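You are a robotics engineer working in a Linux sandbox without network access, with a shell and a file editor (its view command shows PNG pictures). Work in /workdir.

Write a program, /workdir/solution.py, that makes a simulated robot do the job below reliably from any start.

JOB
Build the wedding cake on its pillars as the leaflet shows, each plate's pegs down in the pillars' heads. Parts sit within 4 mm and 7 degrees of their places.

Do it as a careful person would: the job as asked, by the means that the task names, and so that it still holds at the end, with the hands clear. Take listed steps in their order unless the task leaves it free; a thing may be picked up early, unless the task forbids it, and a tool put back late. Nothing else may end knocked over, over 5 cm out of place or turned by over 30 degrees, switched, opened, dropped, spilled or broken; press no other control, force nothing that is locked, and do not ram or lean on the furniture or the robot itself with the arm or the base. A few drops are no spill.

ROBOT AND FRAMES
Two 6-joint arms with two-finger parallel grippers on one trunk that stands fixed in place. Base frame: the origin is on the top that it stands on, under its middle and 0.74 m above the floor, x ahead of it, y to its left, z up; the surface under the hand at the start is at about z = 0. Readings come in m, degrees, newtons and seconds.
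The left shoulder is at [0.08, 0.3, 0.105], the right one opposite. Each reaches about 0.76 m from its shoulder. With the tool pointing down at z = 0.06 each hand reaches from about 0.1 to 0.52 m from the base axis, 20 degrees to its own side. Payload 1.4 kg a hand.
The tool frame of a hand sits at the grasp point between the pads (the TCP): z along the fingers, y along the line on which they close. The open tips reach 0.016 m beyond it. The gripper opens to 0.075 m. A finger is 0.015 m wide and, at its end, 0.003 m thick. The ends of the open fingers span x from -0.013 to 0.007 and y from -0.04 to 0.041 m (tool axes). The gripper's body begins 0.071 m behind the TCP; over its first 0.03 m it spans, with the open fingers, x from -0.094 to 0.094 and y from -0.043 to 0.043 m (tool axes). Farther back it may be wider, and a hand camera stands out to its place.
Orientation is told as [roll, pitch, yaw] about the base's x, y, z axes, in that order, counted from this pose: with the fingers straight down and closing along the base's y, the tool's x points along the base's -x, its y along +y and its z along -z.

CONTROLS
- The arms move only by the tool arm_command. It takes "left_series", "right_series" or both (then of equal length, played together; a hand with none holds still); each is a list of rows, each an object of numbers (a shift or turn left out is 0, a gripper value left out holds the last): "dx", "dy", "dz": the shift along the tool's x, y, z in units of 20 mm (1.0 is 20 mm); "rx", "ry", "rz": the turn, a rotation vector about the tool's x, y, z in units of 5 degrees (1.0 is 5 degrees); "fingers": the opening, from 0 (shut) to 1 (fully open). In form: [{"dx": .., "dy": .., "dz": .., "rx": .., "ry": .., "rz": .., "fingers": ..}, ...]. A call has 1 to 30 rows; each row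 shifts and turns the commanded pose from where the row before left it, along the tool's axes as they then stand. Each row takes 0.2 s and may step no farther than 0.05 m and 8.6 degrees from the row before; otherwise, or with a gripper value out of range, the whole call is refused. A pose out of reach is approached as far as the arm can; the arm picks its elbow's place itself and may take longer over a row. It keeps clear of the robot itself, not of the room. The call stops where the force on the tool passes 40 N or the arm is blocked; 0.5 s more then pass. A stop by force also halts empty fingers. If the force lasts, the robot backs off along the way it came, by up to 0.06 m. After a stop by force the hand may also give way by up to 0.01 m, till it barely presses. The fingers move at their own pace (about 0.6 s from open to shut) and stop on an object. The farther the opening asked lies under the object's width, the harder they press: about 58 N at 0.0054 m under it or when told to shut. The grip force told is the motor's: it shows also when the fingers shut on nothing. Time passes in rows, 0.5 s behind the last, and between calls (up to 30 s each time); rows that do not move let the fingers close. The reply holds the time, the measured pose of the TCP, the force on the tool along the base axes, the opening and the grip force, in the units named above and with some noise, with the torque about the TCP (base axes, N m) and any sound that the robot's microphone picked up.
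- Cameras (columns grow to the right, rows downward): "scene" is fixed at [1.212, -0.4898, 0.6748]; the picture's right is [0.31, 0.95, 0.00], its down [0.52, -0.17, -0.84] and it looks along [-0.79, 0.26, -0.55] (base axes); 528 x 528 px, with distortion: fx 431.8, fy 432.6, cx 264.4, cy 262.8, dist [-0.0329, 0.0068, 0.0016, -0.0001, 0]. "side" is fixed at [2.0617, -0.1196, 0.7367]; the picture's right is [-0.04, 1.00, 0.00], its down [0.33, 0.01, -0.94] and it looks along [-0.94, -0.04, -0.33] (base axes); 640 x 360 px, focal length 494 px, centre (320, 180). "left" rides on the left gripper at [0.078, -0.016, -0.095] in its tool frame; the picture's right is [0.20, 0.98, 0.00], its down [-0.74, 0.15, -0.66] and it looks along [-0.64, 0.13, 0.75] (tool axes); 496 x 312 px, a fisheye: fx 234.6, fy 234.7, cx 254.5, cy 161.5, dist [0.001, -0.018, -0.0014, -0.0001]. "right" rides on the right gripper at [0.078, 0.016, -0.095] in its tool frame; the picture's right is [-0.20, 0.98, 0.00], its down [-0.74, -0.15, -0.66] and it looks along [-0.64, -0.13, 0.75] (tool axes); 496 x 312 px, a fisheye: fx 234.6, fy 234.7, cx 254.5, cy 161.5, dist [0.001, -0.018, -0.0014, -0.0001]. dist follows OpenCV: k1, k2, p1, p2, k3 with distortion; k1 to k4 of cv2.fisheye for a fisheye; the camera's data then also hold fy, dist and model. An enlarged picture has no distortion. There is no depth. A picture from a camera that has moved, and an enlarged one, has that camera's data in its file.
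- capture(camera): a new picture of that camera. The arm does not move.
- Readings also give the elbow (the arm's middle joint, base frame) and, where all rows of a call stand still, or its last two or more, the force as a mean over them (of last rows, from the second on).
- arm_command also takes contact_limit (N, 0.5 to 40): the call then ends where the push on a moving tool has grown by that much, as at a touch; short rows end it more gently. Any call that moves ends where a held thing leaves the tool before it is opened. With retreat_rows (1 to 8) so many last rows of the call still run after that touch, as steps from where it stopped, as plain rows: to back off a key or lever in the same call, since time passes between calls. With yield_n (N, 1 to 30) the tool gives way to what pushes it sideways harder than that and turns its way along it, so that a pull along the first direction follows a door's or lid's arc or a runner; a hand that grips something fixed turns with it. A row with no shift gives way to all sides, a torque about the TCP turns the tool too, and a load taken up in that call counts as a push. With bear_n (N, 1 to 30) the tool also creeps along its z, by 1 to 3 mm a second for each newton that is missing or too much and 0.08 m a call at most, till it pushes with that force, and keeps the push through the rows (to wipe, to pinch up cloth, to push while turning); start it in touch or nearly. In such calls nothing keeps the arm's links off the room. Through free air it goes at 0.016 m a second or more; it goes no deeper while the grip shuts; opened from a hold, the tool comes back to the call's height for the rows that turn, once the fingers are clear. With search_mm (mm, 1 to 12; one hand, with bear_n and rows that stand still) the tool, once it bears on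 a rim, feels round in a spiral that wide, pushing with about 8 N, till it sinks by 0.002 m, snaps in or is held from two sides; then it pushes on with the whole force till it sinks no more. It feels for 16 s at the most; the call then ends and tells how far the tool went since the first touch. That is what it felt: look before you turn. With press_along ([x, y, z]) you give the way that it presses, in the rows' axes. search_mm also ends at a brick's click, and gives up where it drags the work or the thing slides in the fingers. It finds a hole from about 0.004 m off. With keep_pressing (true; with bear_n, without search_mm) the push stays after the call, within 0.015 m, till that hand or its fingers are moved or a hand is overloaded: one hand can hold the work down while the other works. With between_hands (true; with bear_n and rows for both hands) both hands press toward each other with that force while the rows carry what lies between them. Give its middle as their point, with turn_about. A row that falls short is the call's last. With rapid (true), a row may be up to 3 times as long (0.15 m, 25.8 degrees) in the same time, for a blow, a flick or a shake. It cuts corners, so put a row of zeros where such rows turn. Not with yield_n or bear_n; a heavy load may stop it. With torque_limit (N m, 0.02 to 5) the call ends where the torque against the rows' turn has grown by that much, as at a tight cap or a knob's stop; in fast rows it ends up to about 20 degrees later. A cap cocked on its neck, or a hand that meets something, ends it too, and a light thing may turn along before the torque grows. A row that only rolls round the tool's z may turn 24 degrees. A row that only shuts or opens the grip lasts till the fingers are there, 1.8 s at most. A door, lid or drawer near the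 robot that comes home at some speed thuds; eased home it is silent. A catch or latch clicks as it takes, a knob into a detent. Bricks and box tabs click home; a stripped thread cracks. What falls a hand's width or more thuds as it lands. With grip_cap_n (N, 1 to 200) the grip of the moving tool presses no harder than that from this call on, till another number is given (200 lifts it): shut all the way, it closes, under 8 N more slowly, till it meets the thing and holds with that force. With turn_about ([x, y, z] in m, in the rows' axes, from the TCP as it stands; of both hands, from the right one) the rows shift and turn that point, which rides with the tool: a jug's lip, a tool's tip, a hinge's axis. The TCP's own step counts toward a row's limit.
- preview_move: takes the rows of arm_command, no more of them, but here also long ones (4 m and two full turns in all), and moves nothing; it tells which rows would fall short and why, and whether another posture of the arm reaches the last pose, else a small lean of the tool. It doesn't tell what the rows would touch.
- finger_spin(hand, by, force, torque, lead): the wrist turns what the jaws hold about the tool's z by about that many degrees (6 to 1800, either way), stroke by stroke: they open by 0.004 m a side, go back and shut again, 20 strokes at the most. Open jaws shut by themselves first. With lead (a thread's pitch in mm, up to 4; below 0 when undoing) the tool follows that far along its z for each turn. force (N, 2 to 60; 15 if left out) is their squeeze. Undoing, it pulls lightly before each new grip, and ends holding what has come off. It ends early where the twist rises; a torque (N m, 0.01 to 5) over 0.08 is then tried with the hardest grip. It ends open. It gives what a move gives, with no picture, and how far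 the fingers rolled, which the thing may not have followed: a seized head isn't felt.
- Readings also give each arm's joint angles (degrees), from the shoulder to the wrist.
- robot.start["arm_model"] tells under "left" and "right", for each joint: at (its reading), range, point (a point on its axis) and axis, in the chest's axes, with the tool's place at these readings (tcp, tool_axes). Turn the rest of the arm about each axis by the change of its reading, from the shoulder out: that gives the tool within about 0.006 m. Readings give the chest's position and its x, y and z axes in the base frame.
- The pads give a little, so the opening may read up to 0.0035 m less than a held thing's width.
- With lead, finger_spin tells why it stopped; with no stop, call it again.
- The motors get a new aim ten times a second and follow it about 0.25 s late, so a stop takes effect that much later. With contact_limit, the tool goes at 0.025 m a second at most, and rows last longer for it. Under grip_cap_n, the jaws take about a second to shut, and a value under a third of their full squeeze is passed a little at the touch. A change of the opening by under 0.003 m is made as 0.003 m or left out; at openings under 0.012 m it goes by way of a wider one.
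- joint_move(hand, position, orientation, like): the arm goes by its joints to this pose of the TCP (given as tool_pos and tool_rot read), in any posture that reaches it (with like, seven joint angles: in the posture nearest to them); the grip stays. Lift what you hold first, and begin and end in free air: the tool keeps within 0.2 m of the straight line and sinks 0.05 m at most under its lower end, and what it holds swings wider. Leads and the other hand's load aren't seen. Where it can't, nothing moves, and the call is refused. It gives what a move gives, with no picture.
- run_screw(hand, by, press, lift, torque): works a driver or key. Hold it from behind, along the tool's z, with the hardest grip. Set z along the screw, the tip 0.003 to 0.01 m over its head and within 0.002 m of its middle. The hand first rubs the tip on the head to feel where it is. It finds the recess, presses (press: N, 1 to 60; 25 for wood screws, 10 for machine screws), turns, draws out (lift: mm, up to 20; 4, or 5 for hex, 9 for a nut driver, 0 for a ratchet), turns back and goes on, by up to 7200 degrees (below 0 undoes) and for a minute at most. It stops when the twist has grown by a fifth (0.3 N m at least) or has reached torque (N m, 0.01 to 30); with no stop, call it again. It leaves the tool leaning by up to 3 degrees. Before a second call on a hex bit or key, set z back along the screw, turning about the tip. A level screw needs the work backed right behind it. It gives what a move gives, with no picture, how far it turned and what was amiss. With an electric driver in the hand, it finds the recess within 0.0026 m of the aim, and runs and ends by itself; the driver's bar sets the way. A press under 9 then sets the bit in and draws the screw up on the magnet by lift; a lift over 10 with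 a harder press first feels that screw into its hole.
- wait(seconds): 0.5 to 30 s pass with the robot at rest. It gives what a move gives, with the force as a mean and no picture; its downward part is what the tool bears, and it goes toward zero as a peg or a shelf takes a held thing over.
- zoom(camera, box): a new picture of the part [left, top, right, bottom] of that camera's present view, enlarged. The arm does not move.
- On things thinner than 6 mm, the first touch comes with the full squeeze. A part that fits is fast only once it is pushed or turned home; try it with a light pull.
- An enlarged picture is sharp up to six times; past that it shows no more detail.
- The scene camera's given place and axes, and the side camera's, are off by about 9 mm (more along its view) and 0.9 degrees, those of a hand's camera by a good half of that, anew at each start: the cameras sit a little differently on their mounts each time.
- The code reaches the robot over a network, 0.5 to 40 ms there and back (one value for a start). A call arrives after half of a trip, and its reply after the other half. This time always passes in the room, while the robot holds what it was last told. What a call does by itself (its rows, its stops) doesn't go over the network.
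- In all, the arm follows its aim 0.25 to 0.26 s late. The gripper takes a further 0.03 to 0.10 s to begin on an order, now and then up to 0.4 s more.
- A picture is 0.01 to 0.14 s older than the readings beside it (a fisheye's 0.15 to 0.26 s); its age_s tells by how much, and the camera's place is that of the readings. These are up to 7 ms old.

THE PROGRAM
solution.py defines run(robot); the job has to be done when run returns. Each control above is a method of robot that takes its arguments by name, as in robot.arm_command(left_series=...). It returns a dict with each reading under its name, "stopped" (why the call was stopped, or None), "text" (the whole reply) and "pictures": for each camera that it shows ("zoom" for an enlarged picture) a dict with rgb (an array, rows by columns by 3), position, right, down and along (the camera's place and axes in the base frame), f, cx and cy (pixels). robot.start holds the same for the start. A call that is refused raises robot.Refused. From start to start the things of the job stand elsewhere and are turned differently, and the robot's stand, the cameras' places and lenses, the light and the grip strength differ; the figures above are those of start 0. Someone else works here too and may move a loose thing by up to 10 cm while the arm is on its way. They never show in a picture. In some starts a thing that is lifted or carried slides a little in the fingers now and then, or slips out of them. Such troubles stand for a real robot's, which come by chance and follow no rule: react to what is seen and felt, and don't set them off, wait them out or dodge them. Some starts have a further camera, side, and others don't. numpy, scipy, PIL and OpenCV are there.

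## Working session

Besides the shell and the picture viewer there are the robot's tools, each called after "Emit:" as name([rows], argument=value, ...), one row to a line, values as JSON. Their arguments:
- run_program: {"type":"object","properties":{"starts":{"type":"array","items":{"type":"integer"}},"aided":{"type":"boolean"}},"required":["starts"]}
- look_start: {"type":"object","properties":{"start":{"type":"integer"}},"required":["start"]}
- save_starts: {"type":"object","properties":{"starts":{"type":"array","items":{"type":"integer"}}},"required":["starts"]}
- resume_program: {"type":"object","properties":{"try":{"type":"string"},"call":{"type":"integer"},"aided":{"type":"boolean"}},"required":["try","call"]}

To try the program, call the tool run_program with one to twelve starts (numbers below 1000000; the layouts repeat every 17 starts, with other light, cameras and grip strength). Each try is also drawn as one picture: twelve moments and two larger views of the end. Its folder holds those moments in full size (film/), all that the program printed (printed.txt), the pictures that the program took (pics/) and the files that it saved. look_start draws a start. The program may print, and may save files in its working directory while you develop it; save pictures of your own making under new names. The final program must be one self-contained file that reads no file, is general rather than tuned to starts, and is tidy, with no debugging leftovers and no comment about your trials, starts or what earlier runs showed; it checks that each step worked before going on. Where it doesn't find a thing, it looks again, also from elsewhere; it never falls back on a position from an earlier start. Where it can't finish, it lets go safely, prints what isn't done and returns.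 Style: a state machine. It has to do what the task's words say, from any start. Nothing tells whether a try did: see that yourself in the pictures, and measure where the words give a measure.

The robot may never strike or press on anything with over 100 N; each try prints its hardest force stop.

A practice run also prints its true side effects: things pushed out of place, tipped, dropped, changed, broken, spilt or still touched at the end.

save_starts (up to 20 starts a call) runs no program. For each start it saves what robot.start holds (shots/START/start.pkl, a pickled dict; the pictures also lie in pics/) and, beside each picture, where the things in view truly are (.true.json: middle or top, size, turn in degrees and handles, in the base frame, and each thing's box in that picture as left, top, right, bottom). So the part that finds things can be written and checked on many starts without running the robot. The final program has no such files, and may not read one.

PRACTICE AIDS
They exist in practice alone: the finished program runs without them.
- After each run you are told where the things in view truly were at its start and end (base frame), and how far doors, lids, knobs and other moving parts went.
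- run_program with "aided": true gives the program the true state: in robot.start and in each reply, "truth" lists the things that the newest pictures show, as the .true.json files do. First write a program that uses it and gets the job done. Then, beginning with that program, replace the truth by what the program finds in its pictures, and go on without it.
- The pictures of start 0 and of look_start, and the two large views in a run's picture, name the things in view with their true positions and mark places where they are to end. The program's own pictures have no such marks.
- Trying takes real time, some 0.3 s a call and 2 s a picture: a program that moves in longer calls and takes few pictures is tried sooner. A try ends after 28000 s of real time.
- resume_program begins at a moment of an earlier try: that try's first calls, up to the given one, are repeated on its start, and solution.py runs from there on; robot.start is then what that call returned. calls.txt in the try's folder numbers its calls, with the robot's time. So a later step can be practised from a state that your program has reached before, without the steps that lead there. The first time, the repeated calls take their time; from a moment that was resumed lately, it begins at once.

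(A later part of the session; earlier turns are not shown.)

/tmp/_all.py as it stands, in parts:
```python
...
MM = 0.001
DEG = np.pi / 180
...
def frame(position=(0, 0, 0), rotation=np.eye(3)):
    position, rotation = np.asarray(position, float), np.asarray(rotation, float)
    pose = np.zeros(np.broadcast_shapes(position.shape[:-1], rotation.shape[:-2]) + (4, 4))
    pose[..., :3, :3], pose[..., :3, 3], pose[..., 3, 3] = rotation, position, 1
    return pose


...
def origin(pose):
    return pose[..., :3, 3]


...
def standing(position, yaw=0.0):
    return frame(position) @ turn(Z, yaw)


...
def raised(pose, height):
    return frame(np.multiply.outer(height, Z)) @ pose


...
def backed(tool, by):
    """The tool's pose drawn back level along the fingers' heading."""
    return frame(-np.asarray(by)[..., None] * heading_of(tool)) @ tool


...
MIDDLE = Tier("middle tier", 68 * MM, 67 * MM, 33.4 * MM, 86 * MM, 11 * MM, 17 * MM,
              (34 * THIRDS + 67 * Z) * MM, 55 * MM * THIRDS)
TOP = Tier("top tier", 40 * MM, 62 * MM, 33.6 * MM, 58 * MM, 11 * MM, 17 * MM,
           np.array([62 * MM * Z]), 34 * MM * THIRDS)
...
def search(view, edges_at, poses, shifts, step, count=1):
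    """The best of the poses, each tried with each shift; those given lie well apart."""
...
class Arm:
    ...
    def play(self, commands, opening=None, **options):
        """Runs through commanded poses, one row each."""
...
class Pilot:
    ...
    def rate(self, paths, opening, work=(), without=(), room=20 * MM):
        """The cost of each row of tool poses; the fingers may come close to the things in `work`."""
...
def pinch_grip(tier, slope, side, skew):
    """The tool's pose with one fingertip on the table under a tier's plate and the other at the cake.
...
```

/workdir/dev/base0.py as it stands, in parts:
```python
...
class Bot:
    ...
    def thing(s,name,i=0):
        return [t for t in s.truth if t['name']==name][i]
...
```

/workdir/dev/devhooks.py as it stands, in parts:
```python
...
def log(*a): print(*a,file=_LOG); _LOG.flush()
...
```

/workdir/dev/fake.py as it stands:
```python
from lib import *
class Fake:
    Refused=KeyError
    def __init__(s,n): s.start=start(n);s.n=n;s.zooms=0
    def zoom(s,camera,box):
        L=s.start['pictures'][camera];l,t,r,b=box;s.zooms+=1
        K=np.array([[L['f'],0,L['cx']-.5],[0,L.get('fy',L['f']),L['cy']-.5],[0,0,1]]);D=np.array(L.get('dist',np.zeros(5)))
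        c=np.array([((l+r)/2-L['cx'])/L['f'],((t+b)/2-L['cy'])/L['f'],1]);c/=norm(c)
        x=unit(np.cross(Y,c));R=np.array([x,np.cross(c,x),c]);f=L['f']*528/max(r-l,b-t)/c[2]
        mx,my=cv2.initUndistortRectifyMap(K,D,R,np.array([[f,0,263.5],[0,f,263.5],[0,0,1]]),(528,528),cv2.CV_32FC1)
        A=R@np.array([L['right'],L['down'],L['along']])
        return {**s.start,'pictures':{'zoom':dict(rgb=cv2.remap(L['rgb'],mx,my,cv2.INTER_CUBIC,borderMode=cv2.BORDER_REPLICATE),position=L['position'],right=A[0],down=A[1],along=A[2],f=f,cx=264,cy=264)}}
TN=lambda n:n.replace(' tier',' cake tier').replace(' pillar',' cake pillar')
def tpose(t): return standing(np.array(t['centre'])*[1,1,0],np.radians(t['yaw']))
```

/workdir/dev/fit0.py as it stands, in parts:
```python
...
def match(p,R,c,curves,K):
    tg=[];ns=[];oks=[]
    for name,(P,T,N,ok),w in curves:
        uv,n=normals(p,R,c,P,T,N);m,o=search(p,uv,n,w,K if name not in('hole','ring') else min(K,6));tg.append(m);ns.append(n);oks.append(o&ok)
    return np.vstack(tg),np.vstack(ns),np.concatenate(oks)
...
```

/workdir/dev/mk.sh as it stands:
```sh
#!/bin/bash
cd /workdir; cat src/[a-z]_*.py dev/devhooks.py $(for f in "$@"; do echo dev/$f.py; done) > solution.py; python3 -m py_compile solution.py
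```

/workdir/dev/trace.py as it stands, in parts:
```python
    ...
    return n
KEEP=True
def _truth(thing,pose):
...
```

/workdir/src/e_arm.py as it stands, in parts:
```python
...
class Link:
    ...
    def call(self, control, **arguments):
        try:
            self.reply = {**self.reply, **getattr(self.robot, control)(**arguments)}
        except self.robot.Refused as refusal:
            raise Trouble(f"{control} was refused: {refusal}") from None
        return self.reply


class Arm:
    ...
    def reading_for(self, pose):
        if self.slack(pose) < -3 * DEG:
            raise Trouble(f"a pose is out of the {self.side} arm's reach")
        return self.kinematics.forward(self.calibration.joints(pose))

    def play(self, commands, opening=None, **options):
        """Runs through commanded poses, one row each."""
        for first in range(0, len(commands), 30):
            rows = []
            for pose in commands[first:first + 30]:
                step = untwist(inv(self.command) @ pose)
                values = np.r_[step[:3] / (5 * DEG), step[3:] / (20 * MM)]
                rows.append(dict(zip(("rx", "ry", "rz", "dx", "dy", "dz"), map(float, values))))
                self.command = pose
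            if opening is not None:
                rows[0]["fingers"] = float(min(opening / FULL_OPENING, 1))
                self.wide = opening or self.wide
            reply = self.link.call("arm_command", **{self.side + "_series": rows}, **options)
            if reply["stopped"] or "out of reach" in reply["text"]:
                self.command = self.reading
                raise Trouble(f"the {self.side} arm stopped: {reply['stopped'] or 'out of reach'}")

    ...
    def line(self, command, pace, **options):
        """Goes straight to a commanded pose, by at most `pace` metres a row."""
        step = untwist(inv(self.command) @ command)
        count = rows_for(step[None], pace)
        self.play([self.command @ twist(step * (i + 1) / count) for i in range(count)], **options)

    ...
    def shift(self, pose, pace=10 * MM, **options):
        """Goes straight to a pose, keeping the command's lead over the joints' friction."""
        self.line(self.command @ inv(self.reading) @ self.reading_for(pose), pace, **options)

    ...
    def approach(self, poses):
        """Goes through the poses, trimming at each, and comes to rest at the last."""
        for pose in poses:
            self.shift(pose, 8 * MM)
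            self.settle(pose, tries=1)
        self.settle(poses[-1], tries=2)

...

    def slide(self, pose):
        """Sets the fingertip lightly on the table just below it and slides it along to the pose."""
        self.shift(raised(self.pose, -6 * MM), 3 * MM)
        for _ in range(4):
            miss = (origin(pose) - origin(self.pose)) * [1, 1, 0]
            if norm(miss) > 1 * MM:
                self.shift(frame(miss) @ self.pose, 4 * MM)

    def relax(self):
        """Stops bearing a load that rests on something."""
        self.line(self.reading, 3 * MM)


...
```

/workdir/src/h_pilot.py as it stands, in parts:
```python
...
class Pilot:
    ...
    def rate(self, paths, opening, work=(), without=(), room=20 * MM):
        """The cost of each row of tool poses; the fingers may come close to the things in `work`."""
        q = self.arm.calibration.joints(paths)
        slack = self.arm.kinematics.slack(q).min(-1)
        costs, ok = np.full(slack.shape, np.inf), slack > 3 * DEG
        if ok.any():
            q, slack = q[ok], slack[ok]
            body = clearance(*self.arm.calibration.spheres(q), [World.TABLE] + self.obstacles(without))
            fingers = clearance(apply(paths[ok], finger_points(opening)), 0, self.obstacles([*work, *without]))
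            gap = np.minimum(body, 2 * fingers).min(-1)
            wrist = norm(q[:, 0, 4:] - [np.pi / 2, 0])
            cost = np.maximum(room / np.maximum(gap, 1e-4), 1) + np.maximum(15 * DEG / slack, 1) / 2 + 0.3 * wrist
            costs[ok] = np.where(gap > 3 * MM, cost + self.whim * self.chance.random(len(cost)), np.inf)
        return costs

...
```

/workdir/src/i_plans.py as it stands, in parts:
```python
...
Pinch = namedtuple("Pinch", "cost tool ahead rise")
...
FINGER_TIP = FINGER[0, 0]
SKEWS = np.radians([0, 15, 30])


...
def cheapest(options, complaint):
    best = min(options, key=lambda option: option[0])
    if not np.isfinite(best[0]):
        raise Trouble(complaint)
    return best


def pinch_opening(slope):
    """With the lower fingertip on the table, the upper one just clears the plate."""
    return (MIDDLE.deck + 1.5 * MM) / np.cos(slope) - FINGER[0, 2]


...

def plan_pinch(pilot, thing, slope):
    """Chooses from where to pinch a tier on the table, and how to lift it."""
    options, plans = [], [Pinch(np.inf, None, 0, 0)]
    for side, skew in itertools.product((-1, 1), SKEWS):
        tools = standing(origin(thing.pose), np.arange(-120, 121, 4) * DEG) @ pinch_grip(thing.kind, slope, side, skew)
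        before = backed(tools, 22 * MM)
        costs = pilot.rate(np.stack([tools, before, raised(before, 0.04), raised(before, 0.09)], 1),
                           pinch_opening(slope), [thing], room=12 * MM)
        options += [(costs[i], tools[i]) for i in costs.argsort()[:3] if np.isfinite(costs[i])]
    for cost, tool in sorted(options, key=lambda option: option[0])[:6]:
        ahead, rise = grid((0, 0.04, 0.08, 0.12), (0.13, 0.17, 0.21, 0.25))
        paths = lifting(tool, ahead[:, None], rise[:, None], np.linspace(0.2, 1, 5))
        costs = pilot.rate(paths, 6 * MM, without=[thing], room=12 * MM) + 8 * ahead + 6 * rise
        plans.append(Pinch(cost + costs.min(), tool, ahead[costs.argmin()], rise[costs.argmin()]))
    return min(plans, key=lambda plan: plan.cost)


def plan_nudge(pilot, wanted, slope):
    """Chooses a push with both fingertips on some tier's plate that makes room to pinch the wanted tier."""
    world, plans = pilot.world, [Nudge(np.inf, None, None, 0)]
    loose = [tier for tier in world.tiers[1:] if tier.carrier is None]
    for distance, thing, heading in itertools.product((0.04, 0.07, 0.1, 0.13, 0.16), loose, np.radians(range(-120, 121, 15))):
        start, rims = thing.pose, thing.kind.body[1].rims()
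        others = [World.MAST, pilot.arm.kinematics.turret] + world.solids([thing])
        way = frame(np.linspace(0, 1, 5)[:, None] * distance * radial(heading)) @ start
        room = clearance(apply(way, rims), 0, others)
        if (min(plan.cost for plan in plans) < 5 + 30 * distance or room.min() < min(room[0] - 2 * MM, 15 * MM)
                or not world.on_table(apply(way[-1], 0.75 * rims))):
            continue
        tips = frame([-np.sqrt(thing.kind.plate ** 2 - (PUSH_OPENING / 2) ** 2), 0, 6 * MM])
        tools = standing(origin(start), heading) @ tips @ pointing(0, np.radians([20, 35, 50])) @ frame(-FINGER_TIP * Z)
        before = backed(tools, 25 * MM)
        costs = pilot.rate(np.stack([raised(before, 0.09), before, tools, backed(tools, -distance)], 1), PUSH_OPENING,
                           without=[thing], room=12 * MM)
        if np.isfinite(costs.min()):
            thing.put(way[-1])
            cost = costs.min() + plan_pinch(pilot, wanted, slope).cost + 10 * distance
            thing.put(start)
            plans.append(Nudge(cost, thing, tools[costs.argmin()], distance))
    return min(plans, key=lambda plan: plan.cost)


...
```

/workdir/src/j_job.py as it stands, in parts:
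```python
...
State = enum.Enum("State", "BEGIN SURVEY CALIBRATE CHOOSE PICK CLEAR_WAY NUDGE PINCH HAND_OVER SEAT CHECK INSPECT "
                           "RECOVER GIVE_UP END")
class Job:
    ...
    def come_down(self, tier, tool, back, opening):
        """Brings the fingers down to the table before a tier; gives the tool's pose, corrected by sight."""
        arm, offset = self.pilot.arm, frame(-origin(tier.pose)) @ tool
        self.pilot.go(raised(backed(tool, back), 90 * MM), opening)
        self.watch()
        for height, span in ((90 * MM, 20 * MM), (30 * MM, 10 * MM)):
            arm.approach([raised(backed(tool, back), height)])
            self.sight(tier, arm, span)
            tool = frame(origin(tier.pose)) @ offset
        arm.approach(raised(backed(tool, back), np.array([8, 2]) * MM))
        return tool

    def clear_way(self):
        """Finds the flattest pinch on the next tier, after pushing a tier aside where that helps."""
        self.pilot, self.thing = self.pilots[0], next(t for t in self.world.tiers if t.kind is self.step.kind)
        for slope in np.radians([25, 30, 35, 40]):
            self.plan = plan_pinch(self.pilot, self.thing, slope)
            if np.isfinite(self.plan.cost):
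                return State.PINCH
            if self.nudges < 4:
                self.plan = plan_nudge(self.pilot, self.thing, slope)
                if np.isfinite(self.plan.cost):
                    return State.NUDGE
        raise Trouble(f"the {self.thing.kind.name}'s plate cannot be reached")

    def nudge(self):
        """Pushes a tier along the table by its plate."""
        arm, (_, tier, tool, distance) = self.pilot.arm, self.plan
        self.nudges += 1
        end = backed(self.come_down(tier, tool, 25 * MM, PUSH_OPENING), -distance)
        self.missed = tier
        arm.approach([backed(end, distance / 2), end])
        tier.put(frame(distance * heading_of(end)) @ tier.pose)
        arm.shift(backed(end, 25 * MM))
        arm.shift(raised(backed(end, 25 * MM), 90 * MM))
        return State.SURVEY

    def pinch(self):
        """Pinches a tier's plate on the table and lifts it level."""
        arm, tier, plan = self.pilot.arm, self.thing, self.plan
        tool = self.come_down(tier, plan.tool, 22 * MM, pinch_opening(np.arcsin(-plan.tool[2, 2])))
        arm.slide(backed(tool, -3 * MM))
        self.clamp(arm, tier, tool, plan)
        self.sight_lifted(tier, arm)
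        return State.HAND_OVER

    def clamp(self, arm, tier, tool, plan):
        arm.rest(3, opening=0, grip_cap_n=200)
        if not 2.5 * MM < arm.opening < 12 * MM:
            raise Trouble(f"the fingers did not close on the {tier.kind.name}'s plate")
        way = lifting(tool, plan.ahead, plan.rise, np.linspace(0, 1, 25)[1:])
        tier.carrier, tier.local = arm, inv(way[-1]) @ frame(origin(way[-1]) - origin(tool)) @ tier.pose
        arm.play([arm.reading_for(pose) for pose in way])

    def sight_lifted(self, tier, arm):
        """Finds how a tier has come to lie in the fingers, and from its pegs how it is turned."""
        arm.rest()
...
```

```bash
cd /workdir/dev && cat lib.py | head -30; cat > t24.py <<'E'
from lib import *
import re,glob
for f in sorted(glob.glob('../runs/016*/log.txt')):
    L=open(f).read().split('\n');o=[]
    for i,l in enumerate(L):
        m=re.match(r'GEO ---- (\w+) tier (\w+) skew (\d+) slope (\d+)',l)
        if m:
            z=pinch_grip(MIDDLE if m[1]=='middle' else TOP,int(m[4])*DEG,1,int(m[3])*DEG)[2,3]*1e3
            for j in range(i+1,len(L)):
                if L[j].startswith('GEO'): break
                if re.match(r'\s+play[67] ',L[j]) and j>i+12:
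                    p=lambda s:np.array(re.search(r' p \[(.*?)\]',s)[1].split(),float)
                    if p(L[j])[2]<30 and 'play' in L[j-1]: o.append(f'{m[4]}:{p(L[j-1])[2]-z:+.1f}'+('!' if 'stopped' in L[j] else ''));break
    print(f[8:20],*o)
E
python3 t24.py
```

```text
import glob,json,pickle,sys
from PIL import Image
_src=''.join(open(f).read() for f in sorted(glob.glob('/workdir/src/[a-z]_*.py')))
open('/tmp/_all.py','w').write(_src)
exec(compile(_src,'/tmp/_all.py','exec'))
np.set_printoptions(precision=4,suppress=True,linewidth=200)
def start(s): return pickle.load(open(f'/workdir/shots/{s}/start.pkl','rb'))
def truth(s):
    d={}
    for f in sorted(glob.glob(f'/workdir/shots/{s}/pics/000_*.true.json')):
        for t in json.load(open(f))['things']: d[(t['name'],tuple(np.round(t['centre'],3)))]=t
    o={}
    for t in d.values(): o.setdefault(t['name'],[]).append(t)
    return o
def load(n):
    n=n[:-4] if n.endswith('.png') else n
    d=json.load(open(n+'.json'))
    d['rgb']=np.array(Image.open(n+'.png').convert('RGB'));return d
def mont(out,n,ims):
    ims=[Image.open(f).convert('RGB') if isinstance(f,str) else Image.fromarray(f) for f in ims]
    w=max(i.width for i in ims); h=max(i.height for i in ims)
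    W=Image.new('RGB',(w*n,h*((len(ims)+n-1)//n)))
    for j,im in enumerate(ims): W.paste(im,((j%n)*w,(j//n)*h))
    W.save(out)
import os
_d=os.getcwd();os.chdir('/tmp');exec(open('/workdir/dev/devhooks.py').read());os.chdir(_d)
def lview(n):
    d=load(n);v=View(d,np.array(d['pose']) if 'pose' in d else stated_pose(d));v.d=d;return v
016_start0/l 25:-0.1 25:-0.1 25:+0.4 25:+0.1 25:+0.5 25:+0.5
016_start12/ 30:+3.0 25:+3.7 30:+3.4 25:+3.6 30:+3.2 25:+3.7 35:+1.5! 35:+1.5!
016_start13/ 25:-0.3 25:+0.2 25:+0.3 25:+0.1 25:+0.4 25:+0.3 25:+0.0 25:-0.2 25:-0.4
016_start16/ 25:-1.0 25:-0.5 25:-0.8 25:-0.8 25:-1.0 25:-0.8 25:-0.2 25:+0.2
016_start3/l 25:+0.4 30:+1.2 30:+1.4 30:+1.0 30:+0.8 30:+1.1 35:+1.8! 35:+1.7! 35:+1.7!
016_start5/l 35:-0.6! 30:+1.1 30:+0.7 25:+1.1 40:+0.1! 25:+1.1 40:-0.1! 40:-0.3! 40:-0.2!
```

```bash
cd /workdir && python3 - <<'E'
import re
def sub(f,a,b):
    s=open(f).read();assert s.count(a)==1,(f,a,s.count(a));open(f,'w').write(s.replace(a,b))
s=open('src/e_arm.py').read();i=s.index('    def slide(self, pose):');j=s.index('    def relax(self):')
open('src/e_arm.py','w').write(s[:i]+'''    def land(self, pose):
        """Feels for the table, glides just above it so as not to jam, and sets the fingertip down at the pose."""
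        hovering = self.command
        self.shift(raised(self.pose, -10 * MM), 3 * MM)
        pose = raised(pose, origin(self.pose)[2] - origin(pose)[2])
        self.line(hovering, 5 * MM)
        self.approach(raised(backed(pose, np.array([20, 12, 4]) * MM), 2.5 * MM))
        self.shift(raised(pose, -2.5 * MM), 3 * MM)
        self.shift(frame((origin(pose) - origin(self.pose)) * [1, 1, 0]) @ self.pose, 3 * MM)

'''+s[j:])
sub('src/e_arm.py','''                self.command = self.reading
                raise''','''                self.link.call("wait", seconds=0.5)
                self.command = self.reading
                raise''')
sub('src/i_plans.py','SKEWS = np.radians([0, 15, 30])\n','''SLOPES = {25 * DEG: 0, 30 * DEG: 0.5, 35 * DEG: 2}      # a flat and skew pinch gets the most of a plate
SKEWS = {45 * DEG: 0, 25 * DEG: 0.6, 0: 1.2}
''')
s=open('src/i_plans.py').read();i=s.index('def plan_pinch(');j=s.index('    for cost, tool in sorted(options')
open('src/i_plans.py','w').write(s[:i]+'''def plan_pinch(pilot, thing):
    """Chooses from where to pinch a tier on the table, and how to lift it."""
    options, plans = [], [Pinch(np.inf, None, 0, 0)]
    for slope, side, skew in itertools.product(SLOPES, (-1, 1), SKEWS):
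        tools = standing(origin(thing.pose), np.arange(-120, 121, 4) * DEG) @ pinch_grip(thing.kind, slope, side, skew)
        before = backed(tools, 22 * MM)
        costs = pilot.rate(np.stack([tools, before, raised(before, 0.04), raised(before, 0.09)], 1),
                           pinch_opening(slope), [thing], room=12 * MM)
        costs += (SLOPES[slope] + SKEWS[skew]) * (1 if thing.kind is MIDDLE else 0.4)
        options += [(costs[i], tools[i]) for i in costs.argsort()[:2] if np.isfinite(costs[i])]
'''+s[j:])
sub('src/i_plans.py','def plan_nudge(pilot, wanted, slope):','def plan_nudge(pilot, wanted):')
sub('src/i_plans.py','plan_pinch(pilot, wanted, slope)','plan_pinch(pilot, wanted)')
s=open('src/j_job.py').read();i=s.index('        for slope in np.radians([25, 30, 35, 40]):');j=s.index('    def nudge(self):')
open('src/j_job.py','w').write(s[:i]+'''        plans = [plan_pinch(self.pilot, self.thing)]
        if plans[0].cost > 7.5 and self.nudges < 4:
            plans.append(plan_nudge(self.pilot, self.thing))
        self.plan = cheapest(plans, f"the {self.thing.kind.name}'s plate cannot be reached")
        return State.PINCH if isinstance(self.plan, Pinch) else State.NUDGE

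'''+s[j:])
sub('src/j_job.py','''        arm.approach(raised(backed(tool, back), np.array([8, 2]) * MM))''','''        arm.approach(raised(backed(tool, back), np.array([12, 5]) * MM))''')
sub('src/j_job.py','''        arm.approach([backed(end, distance / 2), end])''','''        arm.approach(backed(end, np.array([distance + 15 * MM, distance / 2, 0])))''')
sub('src/j_job.py','''        arm.slide(backed(tool, -3 * MM))
        self.clamp(arm, tier, tool, plan)
        self.sight_lifted(tier, arm)
        return State.HAND_OVER

    def clamp(self, arm, tier, tool, plan):
''','''        arm.land(backed(tool, -3 * MM))
''')
sub('src/j_job.py','''        arm.play([arm.reading_for(pose) for pose in way])
''','''        arm.play([arm.reading_for(pose) for pose in way])
        self.sight_lifted(tier, arm)
        return State.HAND_OVER
''')
E
cd dev; nproc; for n in $(seq 0 16); do echo $n; done | Q=1 xargs -P 6 -n 1 python3 t15.py 2>&1 | sort -n
```

```text
2
0 62s | mid e35/6.6 gap11 seat 2.2 k0 | top e35/7.2 gap13 seat 2.5 k120
1 129s | mid e35/6.5 gap13 seat 2.6 k0 NUDGE top 7.9 0.1 h0.0 | top e30/5.3 gap10 seat 2.5 k120
2 57s | mid e35/6.5 gap16 seat 2.1 k0 | top e35/6.5 gap9 seat 2.5 k120
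3 117s | mid e35/6.5 gap11 seat 2.5 k0 NUDGE top 8.0 0.1 h0.0 | top e30/5.4 gap14 seat 2.5 k120
4 97s | mid e35/7.1 gap12 seat 2.1 k0 NUDGE top 7.1 0.07 h-15.0 | top e30/4.9 gap17 seat 2.4 k0
5 87s | mid e25/5.0 gap8 seat 2.6 k120 NUDGE top 7.8 0.07 h-15.0 | top e30/5.5 gap17 seat 2.5 k120
6 112s | mid e35/6.5 gap13 seat 2.4 k0 NUDGE top 7.5 0.07 h-15.0 | top e30/5.3 gap15 seat 2.5 k120
7 61s | mid e35/6.7 gap11 seat 2.0 k0 | top e35/7.1 gap10 seat 3.0 k120
8 70s | mid e25/5.0 gap8 seat 2.6 k120 | top e35/6.5 gap10 seat 2.5 k120
9 66s | mid e35/6.5 gap15 seat 2.6 k0 | top e35/6.0 gap12 seat 2.5 k120
10 118s | mid e35/6.5 gap12 seat 2.3 k0 NUDGE top 7.3 0.07 h-30.0 | top e30/5.0 gap17 seat 2.5 k120
11 95s NUDGE top 8.2 0.04 h-30.0 | mid e30/6.2 gap15 seat 3.1 k120 | top e30/4.8 gap17 seat 2.5 k120
12 115s | mid e25/5.2 gap8 seat 2.1 k0 NUDGE top 7.5 0.04 h-45.0 | top e30/5.5 gap17 seat 2.5 k120
13 63s | mid e35/6.6 gap11 seat 2.4 k0 | top e35/7.0 gap21 seat 2.5 k120
14 59s | mid e35/6.5 gap14 seat 2.1 k0 | top e30/5.7 gap13 seat 2.6 k0
15 80s | mid e35/6.5 gap24 seat 2.1 k0 NUDGE top 7.3 0.07 h-15.0 | top e30/5.1 gap13 seat 2.5 k120
16 31s | mid e25/5.3 gap8 seat 2.3 k0 | top e35/6.5 gap15 seat 2.5 k120
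```

```bash
cd /workdir && sed -i 's/35 \* DEG: 2}      #/35 * DEG: 4.5}    #/' src/i_plans.py && cd dev && for n in 0 1 2 4 7 13; do echo $n; done | Q=1 xargs -P 2 -n 1 python3 t15.py 2>&1 | sort -n; cd ..; sed -i 's/^KEEP=True/KEEP=False/' dev/trace.py; dev/mk.sh trace; df -h /workdir | tail -1; du -sh runs
```

```text
0 36s | mid e30/7.9 gap3 seat 2.2 k0 NUDGE top 6.9 0.04 h-15.0 | top e30/5.0 gap16 seat 2.5 k120
1 38s | mid e30/7.2 gap6 seat 2.4 k0 NUDGE top 7.9 0.1 h0.0 | top e30/5.3 gap10 seat 2.5 k120
2 25s NUDGE top 7.7 0.1 h-15.0 | mid e30/5.2 gap17 seat 2.5 k0 | top e30/4.8 gap17 seat 2.6 k0
4 31s NUDGE top 7.6 0.07 h-30.0 | mid e30/5.3 gap17 seat 2.7 k120 | top e30/5.0 gap17 seat 2.6 k120
7 39s | mid e30/7.8 gap3 seat 2.0 k0 NUDGE top 6.9 0.04 h-15.0 | top e30/5.0 gap17 seat 3.0 k120
13 45s | mid e30/7.9 gap3 seat 2.4 k0 NUDGE top 6.9 0.04 h0.0 | top e30/5.0 gap17 seat 2.5 k120
/dev/vda        252G  3.4G   78G   5% /
1.6G	runs
```

```bash
cd /workdir && sed -i 's/cost = np.maximum(room \/ np.maximum(gap, 1e-4), 1) + np.maximum(15 \* DEG \/ slack, 1) \/ 2 + 0.3 \* wrist/cost = np.maximum(room \/ np.maximum(gap, 1e-4), 1) ** 1.5 + np.maximum(15 * DEG \/ slack, 1) \/ 2 + 0.3 * wrist/' src/h_pilot.py && grep -n "\*\* 1.5" src/h_pilot.py; cd dev && for n in 0 1 5 7 13 16; do echo $n; done | xargs -P 2 -n 1 python3 t15.py 2>&1 | sort -n; cd ..; dev/mk.sh trace
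```

```text
44:            cost = np.maximum(room / np.maximum(gap, 1e-4), 1) ** 1.5 + np.maximum(15 * DEG / slack, 1) / 2 + 0.3 * wrist
0 53s r:l40/3 t:r30/3 t:r30/3 t:l30/3 NUDGE top 8.0 0.13 h-30.0 | mid e30/5.1 gap17 seat 2.2 k0 s:r40/3 s:r40/3 s:r40/3 | top e30/4.8 gap17 seat 2.5 k120 h:r50/8 yaw-120 h:r70/4 yaw180
1 55s r:r30/3 t:r30/3 t:r30/3 t:l30/3 NUDGE top 8.1 0.13 h-30.0 | mid e30/5.2 gap17 seat 3.0 k120 s:r40/3 s:r40/3 s:r40/3 | top e30/4.8 gap17 seat 2.5 k120 h:r50/7 yaw-120 h:r50/6 yaw-120
5 48s r:r30/3 t:r30/3 t:r30/3 t:l40/3 | mid e25/5.3 gap8 seat 2.8 k120 s:r40/3 s:r40/3 s:r40/3 NUDGE top 7.8 0.07 h-15.0 | top e30/5.5 gap17 seat 2.5 k120 h:r50/7 yaw-120 h:r70/4 yaw180
7 57s r:r30/3 t:r30/3 t:r30/3 t:l40/3 | mid e35/9.4 gap11 seat 2.0 k0 s:r40/3 s:r40/3 s:r40/3 NUDGE top 6.9 0.04 h-15.0 | top e30/5.0 gap17 seat 3.4 k120 h:r50/7 yaw-120 h:r60/4 yaw180
13 58s r:r30/3 t:r30/3 t:r30/3 t:l30/3 NUDGE top 8.1 0.13 h-30.0 | mid e30/5.1 gap15 seat 3.7 k120 s:r40/3 s:r40/3 s:r40/3 | top e30/4.8 gap17 seat 2.5 k120 h:r50/7 yaw-120 h:r70/5 yaw180
16 35s r:l40/3 t:r30/3 t:r30/3 t:r30/3 | mid e30/5.5 gap10 seat 2.3 k0 s:r40/3 s:r40/3 s:r40/3 | top e30/7.3 gap7 seat 2.5 k120 h:r50/7 yaw-120 h:r70/4 yaw180
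```

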